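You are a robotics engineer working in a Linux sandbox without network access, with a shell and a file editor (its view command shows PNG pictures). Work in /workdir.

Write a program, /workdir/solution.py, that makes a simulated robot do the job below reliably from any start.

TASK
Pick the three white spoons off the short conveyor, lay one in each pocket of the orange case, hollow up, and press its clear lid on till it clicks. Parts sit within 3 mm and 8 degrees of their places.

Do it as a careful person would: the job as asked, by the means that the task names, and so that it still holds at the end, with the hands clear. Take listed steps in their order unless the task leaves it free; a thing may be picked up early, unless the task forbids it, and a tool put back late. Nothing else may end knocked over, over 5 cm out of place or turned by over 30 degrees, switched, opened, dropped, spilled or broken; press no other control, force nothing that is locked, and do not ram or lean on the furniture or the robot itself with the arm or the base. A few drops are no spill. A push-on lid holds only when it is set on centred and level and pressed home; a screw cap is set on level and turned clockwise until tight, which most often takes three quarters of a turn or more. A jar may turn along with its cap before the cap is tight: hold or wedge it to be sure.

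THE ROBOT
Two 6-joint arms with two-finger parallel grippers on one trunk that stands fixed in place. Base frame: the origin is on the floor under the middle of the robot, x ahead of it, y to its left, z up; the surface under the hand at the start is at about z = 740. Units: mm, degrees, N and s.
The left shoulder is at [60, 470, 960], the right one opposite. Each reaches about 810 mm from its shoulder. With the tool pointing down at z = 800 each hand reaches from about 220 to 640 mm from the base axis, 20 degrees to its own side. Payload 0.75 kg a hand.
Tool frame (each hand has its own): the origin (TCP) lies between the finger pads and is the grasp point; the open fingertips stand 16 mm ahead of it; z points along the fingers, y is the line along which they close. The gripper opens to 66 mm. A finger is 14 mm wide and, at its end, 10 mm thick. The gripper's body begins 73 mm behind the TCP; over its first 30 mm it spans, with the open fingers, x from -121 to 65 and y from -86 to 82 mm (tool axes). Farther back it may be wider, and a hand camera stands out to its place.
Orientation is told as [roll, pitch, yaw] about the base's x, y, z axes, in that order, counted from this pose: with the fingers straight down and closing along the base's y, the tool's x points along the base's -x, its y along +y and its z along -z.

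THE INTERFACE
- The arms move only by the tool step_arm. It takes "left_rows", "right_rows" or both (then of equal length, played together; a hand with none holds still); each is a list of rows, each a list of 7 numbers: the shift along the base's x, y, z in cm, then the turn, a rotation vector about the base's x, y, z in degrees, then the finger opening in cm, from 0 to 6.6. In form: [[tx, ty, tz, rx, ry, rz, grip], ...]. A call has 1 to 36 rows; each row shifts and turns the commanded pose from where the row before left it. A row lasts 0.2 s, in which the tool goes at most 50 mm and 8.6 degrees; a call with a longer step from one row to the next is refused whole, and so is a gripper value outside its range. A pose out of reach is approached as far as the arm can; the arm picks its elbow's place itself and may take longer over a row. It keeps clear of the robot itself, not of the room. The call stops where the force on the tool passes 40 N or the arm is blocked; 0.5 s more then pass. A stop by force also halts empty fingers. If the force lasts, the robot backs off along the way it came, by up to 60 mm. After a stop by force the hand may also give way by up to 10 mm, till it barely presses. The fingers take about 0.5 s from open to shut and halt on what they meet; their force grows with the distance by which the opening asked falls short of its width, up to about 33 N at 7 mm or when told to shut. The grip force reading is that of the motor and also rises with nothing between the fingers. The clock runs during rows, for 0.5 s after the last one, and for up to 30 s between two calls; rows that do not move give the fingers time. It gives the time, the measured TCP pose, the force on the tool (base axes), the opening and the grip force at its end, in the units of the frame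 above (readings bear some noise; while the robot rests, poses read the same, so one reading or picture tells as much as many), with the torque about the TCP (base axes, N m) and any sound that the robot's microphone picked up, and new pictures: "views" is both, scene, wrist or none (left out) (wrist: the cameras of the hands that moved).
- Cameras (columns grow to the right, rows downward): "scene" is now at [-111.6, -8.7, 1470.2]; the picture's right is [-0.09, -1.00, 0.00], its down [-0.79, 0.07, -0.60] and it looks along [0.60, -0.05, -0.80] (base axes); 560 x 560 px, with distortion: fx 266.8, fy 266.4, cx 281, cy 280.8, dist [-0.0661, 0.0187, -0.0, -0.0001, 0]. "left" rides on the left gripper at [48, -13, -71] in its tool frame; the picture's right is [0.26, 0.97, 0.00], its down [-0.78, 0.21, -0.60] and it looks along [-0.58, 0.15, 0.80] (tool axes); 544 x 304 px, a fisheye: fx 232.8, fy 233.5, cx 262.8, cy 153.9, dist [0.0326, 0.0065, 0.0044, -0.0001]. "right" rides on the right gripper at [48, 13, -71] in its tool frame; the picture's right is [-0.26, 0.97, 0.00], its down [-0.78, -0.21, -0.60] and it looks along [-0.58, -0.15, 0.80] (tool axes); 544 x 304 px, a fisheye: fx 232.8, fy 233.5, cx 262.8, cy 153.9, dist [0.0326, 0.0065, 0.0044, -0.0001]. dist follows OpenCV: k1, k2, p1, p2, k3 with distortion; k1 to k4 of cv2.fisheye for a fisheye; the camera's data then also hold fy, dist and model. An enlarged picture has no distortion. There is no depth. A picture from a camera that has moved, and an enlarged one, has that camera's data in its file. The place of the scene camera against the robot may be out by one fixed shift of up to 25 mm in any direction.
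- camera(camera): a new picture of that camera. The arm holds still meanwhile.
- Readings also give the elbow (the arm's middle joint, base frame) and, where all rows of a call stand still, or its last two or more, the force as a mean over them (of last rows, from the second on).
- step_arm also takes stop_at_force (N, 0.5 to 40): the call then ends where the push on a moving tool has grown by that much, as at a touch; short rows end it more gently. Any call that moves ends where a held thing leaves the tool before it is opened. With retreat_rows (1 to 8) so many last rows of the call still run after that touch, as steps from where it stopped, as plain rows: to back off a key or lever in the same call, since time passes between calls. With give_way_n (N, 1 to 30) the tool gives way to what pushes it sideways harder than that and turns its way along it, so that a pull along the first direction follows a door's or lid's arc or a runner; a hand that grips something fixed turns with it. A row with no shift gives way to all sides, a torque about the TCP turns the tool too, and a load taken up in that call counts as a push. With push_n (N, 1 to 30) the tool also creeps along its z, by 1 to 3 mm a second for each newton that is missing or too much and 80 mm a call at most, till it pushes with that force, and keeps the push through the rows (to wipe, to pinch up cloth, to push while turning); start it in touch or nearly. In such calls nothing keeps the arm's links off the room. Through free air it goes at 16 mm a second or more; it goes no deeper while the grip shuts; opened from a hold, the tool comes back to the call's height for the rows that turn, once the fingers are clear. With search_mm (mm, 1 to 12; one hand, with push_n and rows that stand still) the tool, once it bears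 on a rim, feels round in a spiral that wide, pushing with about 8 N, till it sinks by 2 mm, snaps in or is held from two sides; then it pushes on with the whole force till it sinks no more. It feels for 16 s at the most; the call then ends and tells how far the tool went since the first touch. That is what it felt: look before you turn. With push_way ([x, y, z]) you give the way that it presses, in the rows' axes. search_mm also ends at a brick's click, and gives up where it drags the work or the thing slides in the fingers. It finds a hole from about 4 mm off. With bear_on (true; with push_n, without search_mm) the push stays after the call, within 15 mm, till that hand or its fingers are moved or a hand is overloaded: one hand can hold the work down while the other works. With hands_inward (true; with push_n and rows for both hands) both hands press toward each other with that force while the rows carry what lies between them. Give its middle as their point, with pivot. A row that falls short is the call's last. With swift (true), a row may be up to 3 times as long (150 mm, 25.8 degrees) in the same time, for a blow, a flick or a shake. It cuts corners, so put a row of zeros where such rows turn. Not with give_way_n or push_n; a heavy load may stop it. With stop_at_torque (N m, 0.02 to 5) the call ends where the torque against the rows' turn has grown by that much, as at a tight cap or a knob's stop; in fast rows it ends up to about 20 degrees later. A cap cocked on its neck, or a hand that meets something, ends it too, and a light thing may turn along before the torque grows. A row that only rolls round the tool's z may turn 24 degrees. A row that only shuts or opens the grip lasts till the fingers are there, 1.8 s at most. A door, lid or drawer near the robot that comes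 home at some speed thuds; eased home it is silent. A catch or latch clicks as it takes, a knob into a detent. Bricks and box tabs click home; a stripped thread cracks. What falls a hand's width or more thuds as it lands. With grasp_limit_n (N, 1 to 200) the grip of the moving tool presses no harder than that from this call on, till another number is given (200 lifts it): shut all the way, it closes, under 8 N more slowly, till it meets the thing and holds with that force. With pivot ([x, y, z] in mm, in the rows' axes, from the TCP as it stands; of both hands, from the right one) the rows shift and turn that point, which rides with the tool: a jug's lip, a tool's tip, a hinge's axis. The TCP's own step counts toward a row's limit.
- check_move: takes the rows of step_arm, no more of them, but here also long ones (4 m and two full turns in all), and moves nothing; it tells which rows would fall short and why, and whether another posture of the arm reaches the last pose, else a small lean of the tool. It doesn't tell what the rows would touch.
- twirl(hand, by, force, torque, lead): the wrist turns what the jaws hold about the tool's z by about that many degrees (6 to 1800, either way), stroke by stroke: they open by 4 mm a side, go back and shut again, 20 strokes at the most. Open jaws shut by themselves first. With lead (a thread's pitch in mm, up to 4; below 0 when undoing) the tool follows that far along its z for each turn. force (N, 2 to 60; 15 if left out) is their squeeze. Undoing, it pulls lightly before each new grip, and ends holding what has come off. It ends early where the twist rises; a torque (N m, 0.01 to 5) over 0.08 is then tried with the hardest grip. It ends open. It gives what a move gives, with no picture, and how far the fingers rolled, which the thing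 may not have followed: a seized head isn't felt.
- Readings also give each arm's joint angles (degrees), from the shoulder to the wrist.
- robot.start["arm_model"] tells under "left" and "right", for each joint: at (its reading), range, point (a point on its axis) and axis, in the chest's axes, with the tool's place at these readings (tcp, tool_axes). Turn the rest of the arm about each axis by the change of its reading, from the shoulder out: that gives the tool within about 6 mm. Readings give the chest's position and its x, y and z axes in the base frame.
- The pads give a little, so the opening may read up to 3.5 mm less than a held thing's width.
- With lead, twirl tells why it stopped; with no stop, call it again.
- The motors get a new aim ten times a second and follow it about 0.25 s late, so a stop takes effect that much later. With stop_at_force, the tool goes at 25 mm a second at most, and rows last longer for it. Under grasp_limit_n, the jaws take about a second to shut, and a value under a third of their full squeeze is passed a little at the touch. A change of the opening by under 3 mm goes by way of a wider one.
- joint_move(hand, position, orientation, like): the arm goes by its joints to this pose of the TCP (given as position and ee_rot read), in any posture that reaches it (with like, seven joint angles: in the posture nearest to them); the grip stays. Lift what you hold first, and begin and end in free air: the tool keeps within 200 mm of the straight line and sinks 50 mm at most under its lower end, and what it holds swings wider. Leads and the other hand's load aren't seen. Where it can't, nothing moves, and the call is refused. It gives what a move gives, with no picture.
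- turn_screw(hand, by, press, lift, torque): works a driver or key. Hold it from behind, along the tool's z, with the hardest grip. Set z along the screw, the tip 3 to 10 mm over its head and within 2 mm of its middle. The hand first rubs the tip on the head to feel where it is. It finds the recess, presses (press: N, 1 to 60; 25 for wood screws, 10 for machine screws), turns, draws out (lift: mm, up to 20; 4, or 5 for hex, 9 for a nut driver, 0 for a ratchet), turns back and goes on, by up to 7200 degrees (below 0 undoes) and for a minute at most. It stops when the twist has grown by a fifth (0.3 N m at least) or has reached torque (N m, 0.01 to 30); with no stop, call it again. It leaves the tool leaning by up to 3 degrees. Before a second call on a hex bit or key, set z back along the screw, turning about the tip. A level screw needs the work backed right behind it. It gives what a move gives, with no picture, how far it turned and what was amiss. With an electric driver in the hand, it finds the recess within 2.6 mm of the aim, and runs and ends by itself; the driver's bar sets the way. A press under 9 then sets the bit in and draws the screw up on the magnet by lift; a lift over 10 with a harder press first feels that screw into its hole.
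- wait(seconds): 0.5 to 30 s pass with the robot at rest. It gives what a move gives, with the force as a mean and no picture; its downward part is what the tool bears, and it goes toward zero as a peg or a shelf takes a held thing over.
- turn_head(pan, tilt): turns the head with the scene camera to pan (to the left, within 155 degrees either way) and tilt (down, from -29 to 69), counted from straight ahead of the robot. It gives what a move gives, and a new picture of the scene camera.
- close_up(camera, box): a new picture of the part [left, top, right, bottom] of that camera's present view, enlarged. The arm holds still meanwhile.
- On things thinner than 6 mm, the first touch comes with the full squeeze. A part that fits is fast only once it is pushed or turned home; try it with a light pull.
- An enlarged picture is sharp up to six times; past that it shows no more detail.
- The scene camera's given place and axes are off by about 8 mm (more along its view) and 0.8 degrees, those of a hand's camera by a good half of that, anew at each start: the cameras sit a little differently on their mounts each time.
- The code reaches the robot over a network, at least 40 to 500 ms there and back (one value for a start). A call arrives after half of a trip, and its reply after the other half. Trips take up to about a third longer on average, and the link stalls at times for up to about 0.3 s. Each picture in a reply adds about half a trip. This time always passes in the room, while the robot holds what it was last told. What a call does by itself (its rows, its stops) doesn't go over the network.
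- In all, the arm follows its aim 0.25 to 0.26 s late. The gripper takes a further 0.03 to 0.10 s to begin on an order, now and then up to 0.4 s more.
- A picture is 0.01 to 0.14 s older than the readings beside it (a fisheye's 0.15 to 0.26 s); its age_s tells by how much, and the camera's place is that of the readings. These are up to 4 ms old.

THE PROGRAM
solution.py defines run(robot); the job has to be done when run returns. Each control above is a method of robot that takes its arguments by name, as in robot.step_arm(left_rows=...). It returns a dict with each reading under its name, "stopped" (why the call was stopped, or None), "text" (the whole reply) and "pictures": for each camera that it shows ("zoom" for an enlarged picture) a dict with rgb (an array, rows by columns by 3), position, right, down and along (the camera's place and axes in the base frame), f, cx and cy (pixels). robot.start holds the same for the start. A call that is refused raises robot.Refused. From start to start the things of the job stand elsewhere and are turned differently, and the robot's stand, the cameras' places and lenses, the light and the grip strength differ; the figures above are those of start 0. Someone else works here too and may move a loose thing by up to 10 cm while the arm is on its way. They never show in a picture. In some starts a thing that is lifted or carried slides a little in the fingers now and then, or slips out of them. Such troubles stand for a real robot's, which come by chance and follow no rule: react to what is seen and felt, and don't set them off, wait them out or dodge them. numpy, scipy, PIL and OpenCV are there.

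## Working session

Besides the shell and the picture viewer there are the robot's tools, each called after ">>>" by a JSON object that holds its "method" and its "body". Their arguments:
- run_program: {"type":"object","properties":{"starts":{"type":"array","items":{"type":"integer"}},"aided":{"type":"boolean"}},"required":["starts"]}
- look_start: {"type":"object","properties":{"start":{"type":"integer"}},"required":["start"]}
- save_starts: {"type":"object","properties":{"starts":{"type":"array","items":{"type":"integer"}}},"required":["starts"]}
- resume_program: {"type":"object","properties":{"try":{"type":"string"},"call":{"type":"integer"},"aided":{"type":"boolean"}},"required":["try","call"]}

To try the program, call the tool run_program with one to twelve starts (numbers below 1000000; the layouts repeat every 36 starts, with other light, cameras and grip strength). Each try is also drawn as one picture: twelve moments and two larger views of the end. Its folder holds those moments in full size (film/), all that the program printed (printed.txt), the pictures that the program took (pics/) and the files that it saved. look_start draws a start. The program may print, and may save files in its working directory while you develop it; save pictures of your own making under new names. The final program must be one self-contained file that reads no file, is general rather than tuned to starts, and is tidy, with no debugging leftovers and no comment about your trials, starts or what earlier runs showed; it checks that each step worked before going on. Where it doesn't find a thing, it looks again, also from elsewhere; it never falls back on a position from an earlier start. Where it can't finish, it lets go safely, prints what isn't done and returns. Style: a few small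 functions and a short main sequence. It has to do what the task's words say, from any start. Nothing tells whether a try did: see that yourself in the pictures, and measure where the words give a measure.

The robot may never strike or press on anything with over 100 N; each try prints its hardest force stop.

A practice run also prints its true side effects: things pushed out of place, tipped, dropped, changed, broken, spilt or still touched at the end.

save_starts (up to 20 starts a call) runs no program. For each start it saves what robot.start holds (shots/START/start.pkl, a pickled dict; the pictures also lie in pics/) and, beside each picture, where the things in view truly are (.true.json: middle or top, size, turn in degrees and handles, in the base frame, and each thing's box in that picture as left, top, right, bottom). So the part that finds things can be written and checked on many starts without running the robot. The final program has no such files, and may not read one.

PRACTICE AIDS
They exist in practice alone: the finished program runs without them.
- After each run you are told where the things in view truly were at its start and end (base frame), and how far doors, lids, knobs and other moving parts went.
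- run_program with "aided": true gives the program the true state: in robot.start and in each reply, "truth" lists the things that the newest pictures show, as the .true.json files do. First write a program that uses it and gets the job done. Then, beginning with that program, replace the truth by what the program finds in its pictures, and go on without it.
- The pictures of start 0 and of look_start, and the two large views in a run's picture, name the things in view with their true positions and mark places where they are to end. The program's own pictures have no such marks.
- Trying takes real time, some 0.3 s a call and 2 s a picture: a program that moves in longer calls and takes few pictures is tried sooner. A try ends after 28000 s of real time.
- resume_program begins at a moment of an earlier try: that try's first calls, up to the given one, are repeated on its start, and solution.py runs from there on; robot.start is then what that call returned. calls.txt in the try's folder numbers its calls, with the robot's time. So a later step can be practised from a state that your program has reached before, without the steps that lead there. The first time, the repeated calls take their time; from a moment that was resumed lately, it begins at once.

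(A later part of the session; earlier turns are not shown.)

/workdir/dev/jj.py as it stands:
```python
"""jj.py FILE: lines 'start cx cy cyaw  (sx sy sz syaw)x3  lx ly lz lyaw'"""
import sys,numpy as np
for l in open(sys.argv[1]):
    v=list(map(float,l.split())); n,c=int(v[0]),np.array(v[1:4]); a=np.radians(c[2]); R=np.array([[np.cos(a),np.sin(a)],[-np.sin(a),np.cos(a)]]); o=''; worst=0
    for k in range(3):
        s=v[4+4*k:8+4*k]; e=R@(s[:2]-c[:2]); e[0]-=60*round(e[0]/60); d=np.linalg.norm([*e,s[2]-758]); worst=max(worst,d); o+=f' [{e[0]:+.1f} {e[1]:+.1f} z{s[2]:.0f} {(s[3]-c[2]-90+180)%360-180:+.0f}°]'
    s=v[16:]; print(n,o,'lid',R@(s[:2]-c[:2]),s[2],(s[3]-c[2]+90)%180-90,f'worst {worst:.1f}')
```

>>> {"method": "run_program", "body": {"starts": [154,155,156,157,158,159,160,161,162,163], "aided": false}}

```text
start 154: the program ran to its end; ended at 721 s after 249 calls; force stops 0; side effects: none; picture: runs/063_start154/film.png
truly, at the start (base frame, mm): spoon case middle [360.0, 147.0, 750.0], turned 101.0 degrees; long spoon middle [504.0, 257.0, 814.0], turned -32.0 degrees; long spoon middle [490.0, -14.0, 814.0], turned 168.0 degrees; long spoon middle [510.0, -120.0, 814.0], turned 85.0 degrees; case lid middle [347.0, -103.0, 757.0], turned -103.0 degrees; long scorched spoon middle [500.0, -200.0, 814.0], turned -160.0 degrees; long scorched spoon middle [505.0, 95.0, 814.0], turned 38.0 degrees
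truly, at the end (base frame, mm): spoon case middle [343.0, 147.0, 750.0], turned 96.0 degrees; long spoon middle [336.0, 207.0, 758.0], turned -174.0 degrees; long spoon middle [349.0, 86.0, 758.0], turned -175.0 degrees; long spoon middle [343.0, 146.0, 758.0], turned -175.0 degrees; case lid middle [343.0, 147.0, 771.0], turned -84.0 degrees; door lever middle [672.0, 662.0, 1021.0], turned to -0.0 degrees (shut 0.0, open 40.0); long scorched spoon middle [500.0, -200.0, 814.0], turned -160.0 degrees
truly, parts that move: door lever turns from 0 (shut) to 40 (open) degrees: -0 at the start, -0 to -0 on the way, -0 at the end
Starting the step again: a thing is no longer where it was
Starting the step again: the lid has slid in the fingers
Done: the three white spoons are in the case and its lid has clicked on.

start 155: the program ran to its end; ended at 451 s after 158 calls; force stops 0; side effects: none; picture: runs/063_start155/film.png
truly, at the start (base frame, mm): spoon case middle [342.0, 88.0, 750.0], turned -84.0 degrees; long spoon middle [472.0, 222.0, 814.0], turned -85.0 degrees; long spoon middle [454.0, 10.0, 814.0], turned 108.0 degrees; long spoon middle [484.0, -104.0, 814.0], turned -85.0 degrees; case lid middle [375.0, -136.0, 757.0], turned -112.0 degrees; long scorched spoon middle [500.0, -200.0, 814.0], turned -160.0 degrees; long scorched spoon middle [505.0, 95.0, 814.0], turned 38.0 degrees
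truly, at the end (base frame, mm): spoon case middle [336.0, 95.0, 750.0], turned -84.0 degrees; long spoon middle [330.0, 155.0, 758.0], turned 6.0 degrees; long spoon middle [336.0, 96.0, 758.0], turned 6.0 degrees; long spoon middle [342.0, 34.0, 758.0], turned 6.0 degrees; case lid middle [336.0, 95.0, 771.0], turned -84.0 degrees; door lever middle [672.0, 662.0, 1021.0], turned to -0.0 degrees (shut 0.0, open 40.0); long scorched spoon middle [500.0, -200.0, 814.0], turned -160.0 degrees
truly, parts that move: door lever turns from 0 (shut) to 40 (open) degrees: -0 at the start, -0 to -0 on the way, -0 at the end
Done: the three white spoons are in the case and its lid has clicked on.

start 156: the program ran to its end; ended at 490 s after 171 calls; force stops 0; side effects: none; picture: runs/063_start156/film.png
truly, at the start (base frame, mm): spoon case middle [357.0, 11.0, 750.0], turned 62.0 degrees; long spoon middle [498.0, 157.0, 814.0], turned 75.0 degrees; long spoon middle [487.0, -38.0, 814.0], turned 161.0 degrees; long spoon middle [500.0, -168.0, 814.0], turned -78.0 degrees; case lid middle [355.0, -288.0, 757.0], turned -61.0 degrees; long scorched spoon middle [505.0, 45.0, 814.0], turned 38.0 degrees; long scorched spoon middle [500.0, -250.0, 814.0], turned -160.0 degrees
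truly, at the end (base frame, mm): spoon case middle [335.0, 28.0, 750.0], turned 72.0 degrees; long spoon middle [353.0, 86.0, 758.0], turned 162.0 degrees; long spoon middle [335.0, 26.0, 758.0], turned 162.0 degrees; long spoon middle [316.0, -29.0, 758.0], turned 163.0 degrees; case lid middle [335.0, 28.0, 771.0], turned -108.0 degrees; door lever middle [672.0, 612.0, 1021.0], turned to -0.0 degrees (shut 0.0, open 40.0); long scorched spoon middle [500.0, -250.0, 814.0], turned -160.0 degrees
truly, parts that move: door lever turns from 0 (shut) to 40 (open) degrees: -0 at the start, -0 to -0 on the way, -0 at the end
Done: the three white spoons are in the case and its lid has clicked on.

start 157: the program ran to its end; ended at 533 s after 178 calls; force stops 0; side effects: none; picture: runs/063_start157/film.png
truly, at the start (base frame, mm): spoon case middle [386.0, 86.0, 750.0], turned -76.0 degrees; long spoon middle [547.0, 139.0, 814.0], turned -114.0 degrees; long spoon middle [556.0, -50.0, 814.0], turned 18.0 degrees; long spoon middle [542.0, -162.0, 814.0], turned -76.0 degrees; case lid middle [400.0, -206.0, 757.0], turned -100.0 degrees; long scorched spoon middle [555.0, 45.0, 814.0], turned 38.0 degrees; long scorched spoon middle [550.0, -250.0, 814.0], turned -160.0 degrees
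truly, at the end (base frame, mm): spoon case middle [381.0, 90.0, 750.0], turned -76.0 degrees; long spoon middle [367.0, 147.0, 758.0], turned 13.0 degrees; long spoon middle [396.0, 31.0, 758.0], turned 14.0 degrees; long spoon middle [382.0, 89.0, 758.0], turned 14.0 degrees; case lid middle [381.0, 90.0, 771.0], turned -77.0 degrees; long scorched spoon middle [550.0, -250.0, 814.0], turned -160.0 degrees; door lever middle [722.0, 612.0, 1021.0], turned to -0.0 degrees (shut 0.0, open 40.0)
truly, parts that move: door lever turns from 0 (shut) to 40 (open) degrees: -0 at the start, -0 to -0 on the way, -0 at the end
Done: the three white spoons are in the case and its lid has clicked on.

start 158: the program ran to its end; ended at 684 s after 224 calls; force stops 0; side effects: none; picture: runs/063_start158/film.png
truly, at the start (base frame, mm): spoon case middle [360.0, 139.0, 750.0], turned -69.0 degrees; long spoon middle [514.0, 183.0, 814.0], turned 45.0 degrees; long spoon middle [537.0, -12.0, 814.0], turned -112.0 degrees; long spoon middle [493.0, -126.0, 814.0], turned -178.0 degrees; case lid middle [345.0, -172.0, 757.0], turned -118.0 degrees; long scorched spoon middle [505.0, 95.0, 814.0], turned 38.0 degrees; long scorched spoon middle [500.0, -200.0, 814.0], turned -160.0 degrees
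truly, at the end (base frame, mm): spoon case middle [335.0, 133.0, 750.0], turned -78.0 degrees; long spoon middle [322.0, 192.0, 758.0], turned 12.0 degrees; long spoon middle [348.0, 74.0, 758.0], turned 13.0 degrees; long spoon middle [335.0, 134.0, 758.0], turned 12.0 degrees; case lid middle [335.0, 133.0, 771.0], turned -78.0 degrees; door lever middle [672.0, 661.0, 1021.0], turned to -0.0 degrees (shut 0.0, open 40.0); long scorched spoon middle [500.0, -200.0, 814.0], turned -160.0 degrees
truly, parts that move: door lever turns from 0 (shut) to 40 (open) degrees: -0 at the start, -0 to -0 on the way, -0 at the end
Starting the step again: a thing is no longer where it was
Done: the three white spoons are in the case and its lid has clicked on.

start 159: the program ran to its end; ended at 506 s after 174 calls; force stops 0; side effects: none; picture: runs/063_start159/film.png
truly, at the start (base frame, mm): spoon case middle [335.0, 67.0, 750.0], turned -89.0 degrees; long spoon middle [482.0, 186.0, 814.0], turned -4.0 degrees; long spoon middle [487.0, -23.0, 814.0], turned 164.0 degrees; long spoon middle [508.0, -115.0, 814.0], turned 94.0 degrees; case lid middle [334.0, -166.0, 757.0], turned 90.0 degrees; long scorched spoon middle [505.0, 95.0, 814.0], turned 38.0 degrees; long scorched spoon middle [500.0, -200.0, 814.0], turned -160.0 degrees
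truly, at the end (base frame, mm): spoon case middle [334.0, 73.0, 750.0], turned -90.0 degrees; long spoon middle [336.0, 132.0, 758.0], turned 1.0 degrees; long spoon middle [334.0, 73.0, 758.0], turned 1.0 degrees; long spoon middle [337.0, 12.0, 758.0], turned 1.0 degrees; case lid middle [334.0, 73.0, 771.0], turned 90.0 degrees; door lever middle [672.0, 662.0, 1021.0], turned to -0.0 degrees (shut 0.0, open 40.0); long scorched spoon middle [500.0, -200.0, 814.0], turned -160.0 degrees
truly, parts that move: door lever turns from 0 (shut) to 40 (open) degrees: -0 at the start, -0 to -0 on the way, -0 at the end
Done: the three white spoons are in the case and its lid has clicked on.

start 160: the program ran to its end; ended at 500 s after 199 calls; force stops 0; side effects: none; picture: runs/063_start160/film.png
truly, at the start (base frame, mm): spoon case middle [352.0, 81.0, 750.0], turned -91.0 degrees; long spoon middle [503.0, 139.0, 814.0], turned -26.0 degrees; long spoon middle [512.0, -65.0, 814.0], turned -53.0 degrees; long spoon middle [522.0, -170.0, 814.0], turned 38.0 degrees; case lid middle [357.0, -156.0, 757.0], turned -112.0 degrees; long scorched spoon middle [505.0, 45.0, 814.0], turned 38.0 degrees; long scorched spoon middle [500.0, -250.0, 814.0], turned -160.0 degrees
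truly, at the end (base frame, mm): spoon case middle [348.0, 86.0, 750.0], turned -91.0 degrees; long spoon middle [350.0, 146.0, 758.0], turned -1.0 degrees; long spoon middle [350.0, 87.0, 758.0], turned -1.0 degrees; long spoon middle [348.0, 27.0, 758.0], turned -1.0 degrees; case lid middle [348.0, 86.0, 771.0], turned -91.0 degrees; long scorched spoon middle [500.0, -250.0, 814.0], turned -160.0 degrees; door lever middle [672.0, 611.0, 1021.0], turned to -0.0 degrees (shut 0.0, open 40.0)
truly, parts that move: door lever turns from 0 (shut) to 40 (open) degrees: -0 at the start, -0 to -0 on the way, -0 at the end
Starting the step again: the spoon has not gone down into its pocket
Done: the three white spoons are in the case and its lid has clicked on.

start 161: the program ran to its end; ended at 613 s after 211 calls; force stops 0; side effects: none; picture: runs/063_start161/film.png
truly, at the start (base frame, mm): spoon case middle [376.0, 184.0, 750.0], turned -89.0 degrees; long spoon middle [579.0, 283.0, 814.0], turned -153.0 degrees; long spoon middle [556.0, 16.0, 814.0], turned 163.0 degrees; long spoon middle [525.0, -69.0, 814.0], turned 53.0 degrees; case lid middle [419.0, -64.0, 757.0], turned -98.0 degrees; long scorched spoon middle [550.0, -150.0, 814.0], turned -160.0 degrees; long scorched spoon middle [555.0, 145.0, 814.0], turned 38.0 degrees
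truly, at the end (base frame, mm): spoon case middle [372.0, 189.0, 750.0], turned -88.0 degrees; long spoon middle [371.0, 249.0, 758.0], turned 2.0 degrees; long spoon middle [375.0, 129.0, 758.0], turned 2.0 degrees; long spoon middle [372.0, 190.0, 758.0], turned 5.0 degrees; case lid middle [372.0, 189.0, 771.0], turned -88.0 degrees; door lever middle [722.0, 711.0, 1021.0], turned to -0.0 degrees (shut 0.0, open 40.0)
truly, parts that move: door lever turns from 0 (shut) to 40 (open) degrees: -0 at the start, -0 to -0 on the way, -0 at the end
Done: the three white spoons are in the case and its lid has clicked on.

start 162: the program ran to its end; ended at 1213 s after 276 calls; force stops 0; side effects: none; picture: runs/063_start162/film.png
truly, at the start (base frame, mm): spoon case middle [401.0, 23.0, 750.0], turned -79.0 degrees; long spoon middle [541.0, 143.0, 814.0], turned 172.0 degrees; long spoon middle [545.0, -42.0, 814.0], turned -72.0 degrees; long spoon middle [556.0, -132.0, 814.0], turned 149.0 degrees; case lid middle [371.0, -226.0, 757.0], turned -92.0 degrees; long scorched spoon middle [555.0, 45.0, 814.0], turned 38.0 degrees; long scorched spoon middle [550.0, -250.0, 814.0], turned -160.0 degrees
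truly, at the end (base frame, mm): spoon case middle [360.0, 15.0, 750.0], turned -96.0 degrees; long spoon middle [479.0, 89.0, 744.0], turned 94.0 degrees; long spoon middle [360.0, 15.0, 758.0], turned -5.0 degrees; long spoon middle [356.0, -44.0, 758.0], turned -5.0 degrees; case lid middle [371.0, -226.0, 757.0], turned -92.0 degrees; long scorched spoon middle [550.0, -250.0, 814.0], turned -160.0 degrees; door lever middle [722.0, 611.0, 1021.0], turned to -0.0 degrees (shut 0.0, open 40.0)
truly, parts that move: door lever turns from 0 (shut) to 40 (open) degrees: -0 at the start, -0 to -0 on the way, -0 at the end
Starting the step again: stopped in row 18 (left hand): the held thing left the tool; the commanded pose is now the measured one
Starting the step again: stopped in row 11 (right hand): the held thing left the tool; the commanded pose is now the measured one
Starting the step again: no hand reaches the thing that has to be slid
Starting the step again: no hand reaches the thing that has to be slid
Starting the step again: no hand reaches the thing that has to be slid
Starting the step again: no hand reaches the thing that has to be slid
Starting the step again: no hand reaches the thing that has to be slid
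Starting the step again: no hand reaches the thing that has to be slid
Starting the step again: no hand reaches the thing that has to be slid
Starting the step again: a thing is no longer where it was
Starting the step again: no hand reaches the thing that has to be slid
Starting the step again: no hand reaches the thing that has to be slid
Not done: 2 of 3 spoons are in their pockets, and the lid is not pressed on.

start 163: the program ran to its end; ended at 444 s after 166 calls; force stops 0; side effects: none; picture: runs/063_start163/film.png
truly, at the start (base frame, mm): spoon case middle [332.0, 89.0, 750.0], turned -78.0 degrees; long spoon middle [512.0, 189.0, 814.0], turned -93.0 degrees; long spoon middle [486.0, 1.0, 814.0], turned 140.0 degrees; long spoon middle [491.0, -96.0, 814.0], turned -69.0 degrees; case lid middle [327.0, -130.0, 757.0], turned 90.0 degrees; long scorched spoon middle [500.0, -200.0, 814.0], turned -160.0 degrees; long scorched spoon middle [505.0, 95.0, 814.0], turned 38.0 degrees
truly, at the end (base frame, mm): spoon case middle [327.0, 92.0, 750.0], turned -78.0 degrees; long spoon middle [315.0, 150.0, 758.0], turned 12.0 degrees; long spoon middle [327.0, 93.0, 758.0], turned 11.0 degrees; long spoon middle [339.0, 34.0, 758.0], turned 12.0 degrees; case lid middle [327.0, 92.0, 771.0], turned 102.0 degrees; door lever middle [672.0, 661.0, 1021.0], turned to -0.0 degrees (shut 0.0, open 40.0); long scorched spoon middle [500.0, -200.0, 814.0], turned -160.0 degrees
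truly, parts that move: door lever turns from 0 (shut) to 40 (open) degrees: -0 at the start, -0 to -0 on the way, -0 at the end
Done: the three white spoons are in the case and its lid has clicked on.
```

```bash
cd /workdir; mkdir -p dev/v63 && cp dev/{geo,see,arm,world,job,dbg}.py dev/v63/; cat > /tmp/r63.txt <<'EOF'
154 343 147 96 336 207 758 -174 349 86 758 -175 343 146 758 -175 343 147 771 -84
155 336 95 -84 330 155 758 6 336 96 758 6 342 34 758 6 336 95 771 -84
156 335 28 72 353 86 758 162 335 26 758 162 316 -29 758 163 335 28 771 -108
157 381 90 -76 367 147 758 13 396 31 758 14 382 89 758 14 381 90 771 -77
158 335 133 -78 322 192 758 12 348 74 758 13 335 134 758 12 335 133 771 -78
159 334 73 -90 336 132 758 1 334 73 758 1 337 12 758 1 334 73 771 90
160 348 86 -91 350 146 758 -1 350 87 758 -1 348 27 758 -1 348 86 771 -91
161 372 189 -88 371 249 758 2 375 129 758 2 372 190 758 5 372 189 771 -88
163 327 92 -78 315 150 758 12 327 93 758 11 339 34 758 12 327 92 771 102
EOF
python3 dev/jj.py /tmp/r63.txt; awk '{printf "%s:%s:%s ", $1,$2,substr($4,1,4)}' runs/063_start162/calls.txt | fold -w 220; ls runs/063_start162/pics | grep png | tr '\n' ' '
```

```text
154  [+0.4 +0.7 z758 +0°] [-1.3 +0.4 z758 -1°] [-1.0 +0.1 z758 -1°] lid [0. 0.] 771.0 0.0 worst 1.4
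155  [-0.3 +0.3 z758 +0°] [-1.0 +0.1 z758 +0°] [+1.3 -0.4 z758 +0°] lid [0. 0.] 771.0 0.0 worst 1.4
156  [+0.7 +0.8 z758 +0°] [-1.9 -0.6 z758 +0°] [-0.1 +0.5 z758 +1°] lid [0. 0.] 771.0 0.0 worst 2.0
157  [+1.3 +0.2 z758 -1°] [+0.9 +0.3 z758 +0°] [+1.2 +0.7 z758 +0°] lid [0. 0.] 771.0 -1.0 worst 1.4
158  [-0.4 -0.4 z758 +0°] [+0.4 +0.4 z758 +1°] [-1.0 +0.2 z758 +0°] lid [0. 0.] 771.0 0.0 worst 1.0
159  [+1.0 +2.0 z758 +1°] [+0.0 +0.0 z758 +1°] [+1.0 +3.0 z758 +1°] lid [0. 0.] 771.0 0.0 worst 3.2
160  [-0.0 +1.0 z758 +0°] [-1.0 +2.0 z758 +0°] [-1.0 +1.0 z758 +0°] lid [0. 0.] 771.0 0.0 worst 2.2
161  [+0.0 +1.1 z758 +0°] [+0.1 +0.9 z758 +0°] [-1.0 +0.0 z758 +3°] lid [0. 0.] 771.0 0.0 worst 1.1
163  [+0.8 +0.3 z758 +0°] [-1.0 +0.2 z758 -1°] [-0.8 -0.3 z758 +0°] lid [0. 0.] 771.0 0.0 worst 1.0
1:1.2:turn 2:5.0:step 3:5.2:clos 4:7.9:step 5:8.0:clos 6:12.2:step 7:15.6:step 8:15.8:clos 9:18.4:step 10:18.6:clos 11:22.9:step 12:23.0:clos 13:23.3:clos 14:32.7:step 15:36.4:step 16:36.6:clos 17:41.0:step 18:41.1:clos 
19:46.1:step 20:46.2:clos 21:51.1:step 22:51.3:clos 23:55.0:step 24:55.2:clos 25:61.8:step 26:70.0:step 27:73.7:step 28:73.9:clos 29:76.6:step 30:76.8:clos 31:84.7:step 32:84.9:clos 33:87.7:step 34:87.8:clos 35:90.3:step
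 36:90.5:clos 37:97.3:step 38:100.8:clos 39:101.1:clos 40:102.8:clos 41:103.0:clos 42:106.0:clos 43:136.8:step 44:139.3:step 45:139.5:clos 46:142.1:step 47:143.4:step 48:145.9:step 49:147.0:step 50:149.5:step 51:157.4:st
ep 52:159.9:step 53:160.1:clos 54:160.4:clos 55:163.4:clos 56:195.5:step 57:195.7:clos 58:197.3:step 59:197.4:clos 60:199.0:step 61:200.1:step 62:201.2:step 63:202.2:step 64:203.3:step 65:205.0:step 66:206.5:step 67:210.
6:step 68:211.8:step 69:217.1:step 70:217.3:clos 71:217.6:clos 72:220.6:clos 73:252.6:step 74:252.8:clos 75:254.5:step 76:254.7:clos 77:256.3:step 78:257.4:step 79:259.3:step 80:260.8:step 81:262.6:step 82:263.9:step 83:
265.8:step 84:267.1:step 85:268.6:step 86:275.1:step 87:275.2:clos 88:275.5:clos 89:278.0:clos 90:310.9:step 91:311.0:clos 92:312.5:step 93:312.7:clos 94:314.3:step 95:315.4:step 96:316.5:step 97:318.2:step 98:319.6:step
 99:322.5:step 100:323.6:step 101:329.2:step 102:329.4:clos 103:329.7:clos 104:332.5:clos 105:365.1:step 106:365.2:clos 107:366.8:step 108:366.9:clos 109:368.5:step 110:369.6:step 111:370.6:step 112:371.8:step 113:373.5:
step 114:375.0:step 115:383.0:step 116:385.1:step 117:385.3:clos 118:387.2:step 119:387.3:clos 120:389.3:step 121:390.5:step 122:391.6:step 123:392.9:step 124:394.4:step 125:394.5:clos 126:397.2:step 127:405.1:step 128:4
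07.6:step 129:407.7:clos 130:408.0:clos 131:411.0:clos 132:447.6:step 133:448.5:step 134:448.7:clos 135:451.0:step 136:452.3:step 137:453.6:step 138:458.1:step 139:459.2:step 140:460.7:step 141:468.6:step 142:469.5:step 
143:469.6:clos 144:469.9:clos 145:472.7:clos 146:503.1:step 147:503.3:clos 148:504.8:step 149:505.0:clos 150:506.6:step 151:507.7:step 152:508.8:step 153:509.8:step 154:510.9:step 155:512.6:step 156:514.1:step 157:516.6:
step 158:517.9:step 159:519.8:step 160:521.0:step 161:522.5:step 162:526.8:step 163:527.0:clos 164:527.2:clos 165:530.5:clos 166:562.4:step 167:562.5:clos 168:564.3:step 169:564.5:clos 170:566.0:step 171:567.1:step 172:5
69.0:step 173:570.5:step 174:576.0:step 175:576.1:clos 176:577.9:step 177:578.1:clos 178:579.8:step 179:580.8:step 180:581.9:step 181:583.0:step 182:584.1:step 183:585.2:step 184:586.5:step 185:587.9:step 186:588.1:clos 
187:590.6:step 188:598.5:step 189:600.6:step 190:600.8:clos 191:601.0:clos 192:604.0:clos 193:636.3:step 194:638.4:step 195:638.5:clos 196:641.2:step 197:642.5:step 198:647.4:step 199:648.5:step 200:650.8:step 201:658.9:
step 202:660.6:step 203:660.8:clos 204:661.0:clos 205:664.4:clos 206:688.5:clos 207:688.8:clos 208:692.2:clos 209:715.3:clos 210:715.6:clos 211:719.0:clos 212:742.9:clos 213:743.2:clos 214:746.7:clos 215:768.9:clos 216:7
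69.1:clos 217:772.5:clos 218:795.5:clos 219:795.8:clos 220:798.7:clos 221:821.6:clos 222:821.8:clos 223:825.1:clos 224:846.5:step 225:846.6:clos 226:862.9:step 227:863.1:clos 228:878.9:step 229:881.3:step 230:881.5:clos 
231:899.1:step 232:899.2:clos 233:913.5:step 234:915.8:clos 235:916.0:clos 236:919.4:clos 237:941.4:step 238:941.6:clos 239:958.1:step 240:958.3:clos 241:973.3:step 242:975.6:step 243:975.7:clos 244:992.8:step 245:993.0:
clos 246:1010.7:step 247:1016.9:step 248:1017.0:clos 249:1018.5:step 250:1023.9:step 251:1024.0:clos 252:1024.3:clos 253:1027.6:clos 254:1049.6:step 255:1049.8:clos 256:1064.6:step 257:1064.8:clos 258:1080.3:step 259:108
2.7:step 260:1082.8:clos 261:1101.5:step 262:1101.6:clos 263:1117.5:step 264:1120.3:clos 265:1120.5:clos 266:1123.5:clos 267:1145.7:step 268:1145.8:clos 269:1161.0:step 270:1161.2:clos 271:1176.3:step 272:1178.6:step 273
:1178.8:clos 274:1194.7:step 275:1194.9:clos 276:1212.7:step 000_left.png 000_right.png 000_scene.png 001_scene.png 003_zoom.png 006_zoom.png 010_zoom.png 012_zoom.png 015_zoom.png 016_zoom.png 020_zoom.png 023_zoom.png 026_zoom.png 028_zoom.png 031_zoom.png 037_zoom.png 040_zoom.png 043_zoom.png 045_zoom.png 048_zoom.png 051_zoom.png 052_zoom.png 053_zoom.png 055_zoom.png 056_zoom.png 060_zoom.png 070_zoom.png 071_zoom.png 072_zoom.png 075_zoom.png 077_zoom.png 089_zoom.png 090_zoom.png 092_zoom.png 095_zoom.png 097_zoom.png 109_zoom.png 110_zoom.png 111_zoom.png 114_zoom.png 116_zoom.png 126_zoom.png 127_zoom.png 128_zoom.png 131_zoom.png 133_zoom.png 143_zoom.png 145_zoom.png 151_zoom.png 156_zoom.png 157_zoom.png 158_zoom.png 162_zoom.png 171_zoom.png 172_zoom.png 173_zoom.png 177_zoom.png 179_zoom.png 193_zoom.png 194_zoom.png 195_zoom.png 199_zoom.png 201_zoom.png 207_zoom.png 209_zoom.png 218_zoom.png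 223_zoom.png 224_zoom.png 225_zoom.png 229_zoom.png 237_zoom.png 238_zoom.png 239_zoom.png 240_zoom.png 242_zoom.png 243_zoom.png 244_zoom.png 245_zoom.png 246_zoom.png 247_zoom.png 249_zoom.png 250_zoom.png 251_zoom.png 252_zoom.png 253_zoom.png 254_zoom.png 256_zoom.png 257_zoom.png 258_zoom.png 259_zoom.png 260_zoom.png 263_zoom.png 265_zoom.png 268_zoom.png 271_zoom.png 273_zoom.png 274_zoom.png 275_zoom.png 277_zoom.png 280_zoom.png 283_zoom.png 285_zoom.png 289_zoom.png 292_zoom.png 293_zoom.png 294_zoom.png 296_zoom.png 299_zoom.png 302_zoom.png 304_zoom.png 306_zoom.png 307_zoom.png 308_zoom.png 311_zoom.png 313_zoom.png 316_zoom.png 319_zoom.png 
```

View /workdir/runs/063_start162/film.png

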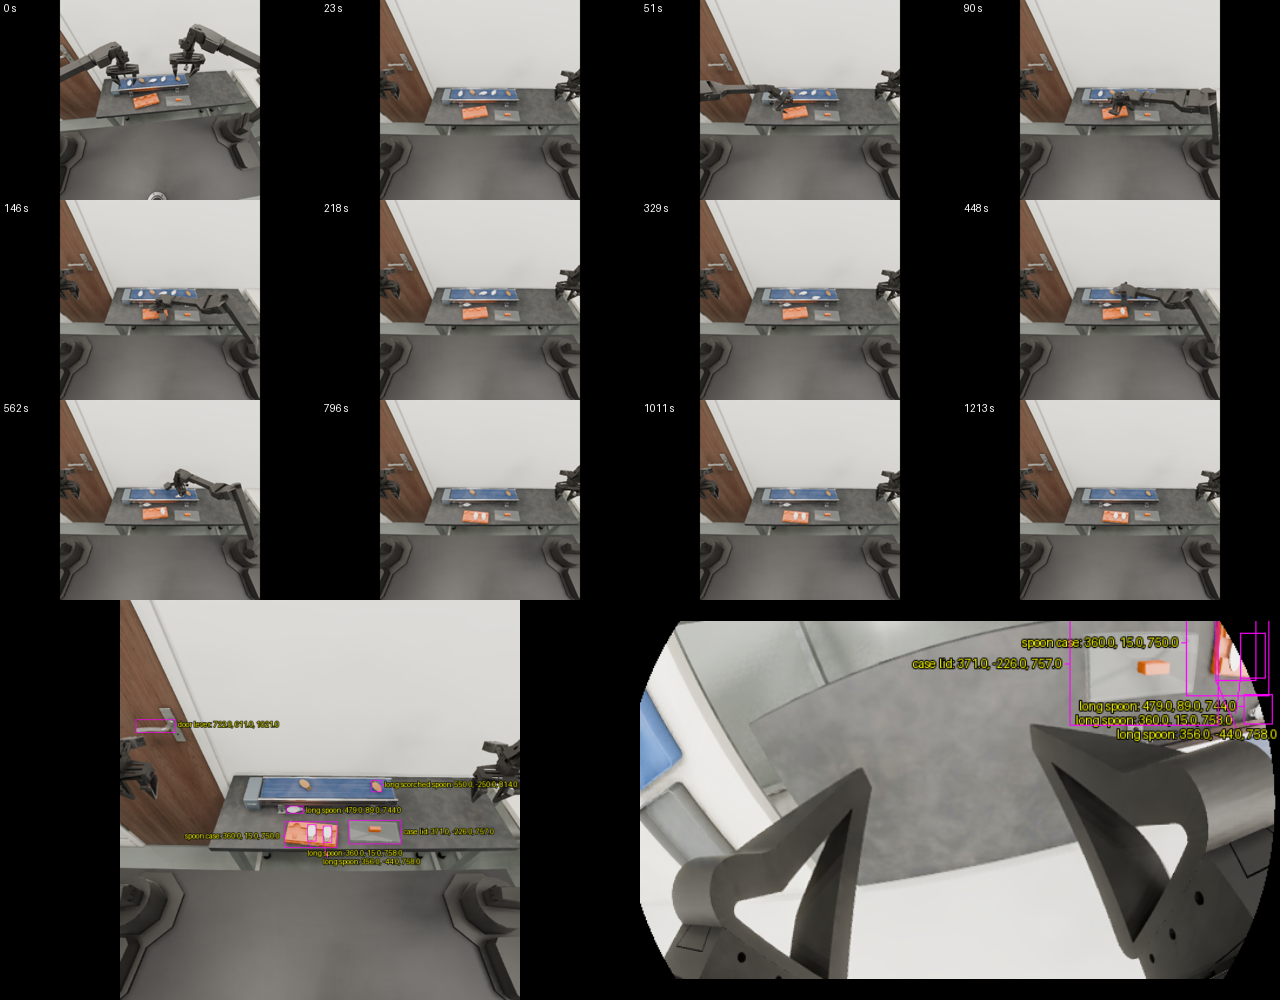

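```bash
cd /workdir; ls; ls dev; wc -l solution.py dev/*.py; cmp solution.py dev/v63/solution.py
```

```text
dev
pics
runs
shots
solution.py
start0
X.pkl
arm.py
b.sh
ba1.py
build.sh
c1.py
c2.py
cal.py
calib_data.py
calib_model.py
casefit.py
common.py
core.py
core_old.py
dbg.py
drop.py
dyn.py
e1.py
e10.py
e11.py
e12.py
e13.py
e14.py
e2.py
e3.py
e4.py
e5.py
e6.py
e7.py
e8.py
e9.py
ed.py
env.py
fingfit.py
fingfit2.py
fingfit3.py
flip.py
geo.py
j.py
jj.py
job.py
k.py
k1.py
k2.py
k3.py
k4.py
k5.py
k6.py
k7.py
k8.py
k9.py
lg.py
lidfit.py
mont.py
mv.py
o1.py
o2.py
o3.py
off.py
old
p1.py
p10.py
p11.py
p2.py
p3.py
p4.py
p5.py
p6.py
p7.py
p8.py
p9.py
ps.py
q1.py
q2.py
q3.py
q4.py
q5.py
q6.py
q7.py
q8.py
q9.py
reach.py
rel.py
res.py
rp.py
s1.py
s2.py
s3.py
s4.py
s5.py
see.py
sh.py
shapefit.py
spoonfit.py
spy.py
st.py
stress.py
sv.py
t1.py
t10.py
t11.py
t12.py
t13.py
t14.py
t15.py
t16.py
t17.py
t18.py
t2.py
t3.py
t4.py
t5.py
t6.py
t7.py
t8.py
t9.py
u.sh
v31
v37
v44
v56
v58
v63
vis.py
world.py
x1.py
x2.py
x3.py
x4.py
x5.py
x6.py
x7.py
x8.py
x9.py
  1129 solution.py
   137 dev/arm.py
    34 dev/ba1.py
    30 dev/c1.py
    22 dev/c2.py
    25 dev/cal.py
    20 dev/calib_data.py
    28 dev/calib_model.py
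    23 dev/casefit.py
    89 dev/common.py
   115 dev/core.py
   115 dev/core_old.py
    84 dev/dbg.py
    28 dev/drop.py
    23 dev/dyn.py
    30 dev/e1.py
    28 dev/e10.py
    29 dev/e11.py
    39 dev/e12.py
    10 dev/e13.py
     7 dev/e14.py
    21 dev/e2.py
    26 dev/e3.py
    18 dev/e4.py
     9 dev/e5.py
    45 dev/e6.py
    19 dev/e7.py
    26 dev/e8.py
    29 dev/e9.py
     4 dev/ed.py
    20 dev/env.py
    19 dev/fingfit.py
    11 dev/fingfit2.py
    19 dev/fingfit3.py
    22 dev/flip.py
    98 dev/geo.py
    17 dev/j.py
     7 dev/jj.py
   407 dev/job.py
    14 dev/k.py
    26 dev/k1.py
    14 dev/k2.py
    23 dev/k3.py
    10 dev/k4.py
    13 dev/k5.py
    12 dev/k6.py
    17 dev/k7.py
    15 dev/k8.py
    16 dev/k9.py
    10 dev/lg.py
    18 dev/lidfit.py
    14 dev/mont.py
    11 dev/mv.py
    12 dev/o1.py
    14 dev/o2.py
     7 dev/o3.py
    10 dev/off.py
    10 dev/p1.py
    13 dev/p10.py
    16 dev/p11.py
    15 dev/p2.py
    14 dev/p3.py
    11 dev/p4.py
     8 dev/p5.py
    17 dev/p6.py
    11 dev/p7.py
    14 dev/p8.py
    12 dev/p9.py
    10 dev/ps.py
    21 dev/q1.py
    14 dev/q2.py
    30 dev/q3.py
     9 dev/q4.py
     8 dev/q5.py
    17 dev/q6.py
    15 dev/q7.py
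    15 dev/q8.py
    14 dev/q9.py
    36 dev/reach.py
    14 dev/rel.py
    17 dev/res.py
    33 dev/rp.py
    27 dev/s1.py
    34 dev/s2.py
     8 dev/s3.py
    18 dev/s4.py
    16 dev/s5.py
   229 dev/see.py
     9 dev/sh.py
    38 dev/shapefit.py
    15 dev/spoonfit.py
    15 dev/spy.py
    28 dev/st.py
    17 dev/stress.py
    36 dev/sv.py
    25 dev/t1.py
    15 dev/t10.py
     8 dev/t11.py
    16 dev/t12.py
    12 dev/t13.py
     7 dev/t14.py
     9 dev/t15.py
    32 dev/t16.py
    22 dev/t17.py
    23 dev/t18.py
    25 dev/t2.py
    26 dev/t3.py
    24 dev/t4.py
     4 dev/t5.py
    15 dev/t6.py
    25 dev/t7.py
    25 dev/t8.py
    36 dev/t9.py
    81 dev/vis.py
   258 dev/world.py
    22 dev/x1.py
    20 dev/x2.py
    22 dev/x3.py
    15 dev/x4.py
    35 dev/x5.py
    19 dev/x6.py
    11 dev/x7.py
     7 dev/x8.py
    14 dev/x9.py
  4855 totalcmp: dev/v63/solution.py: No such file or directory
```

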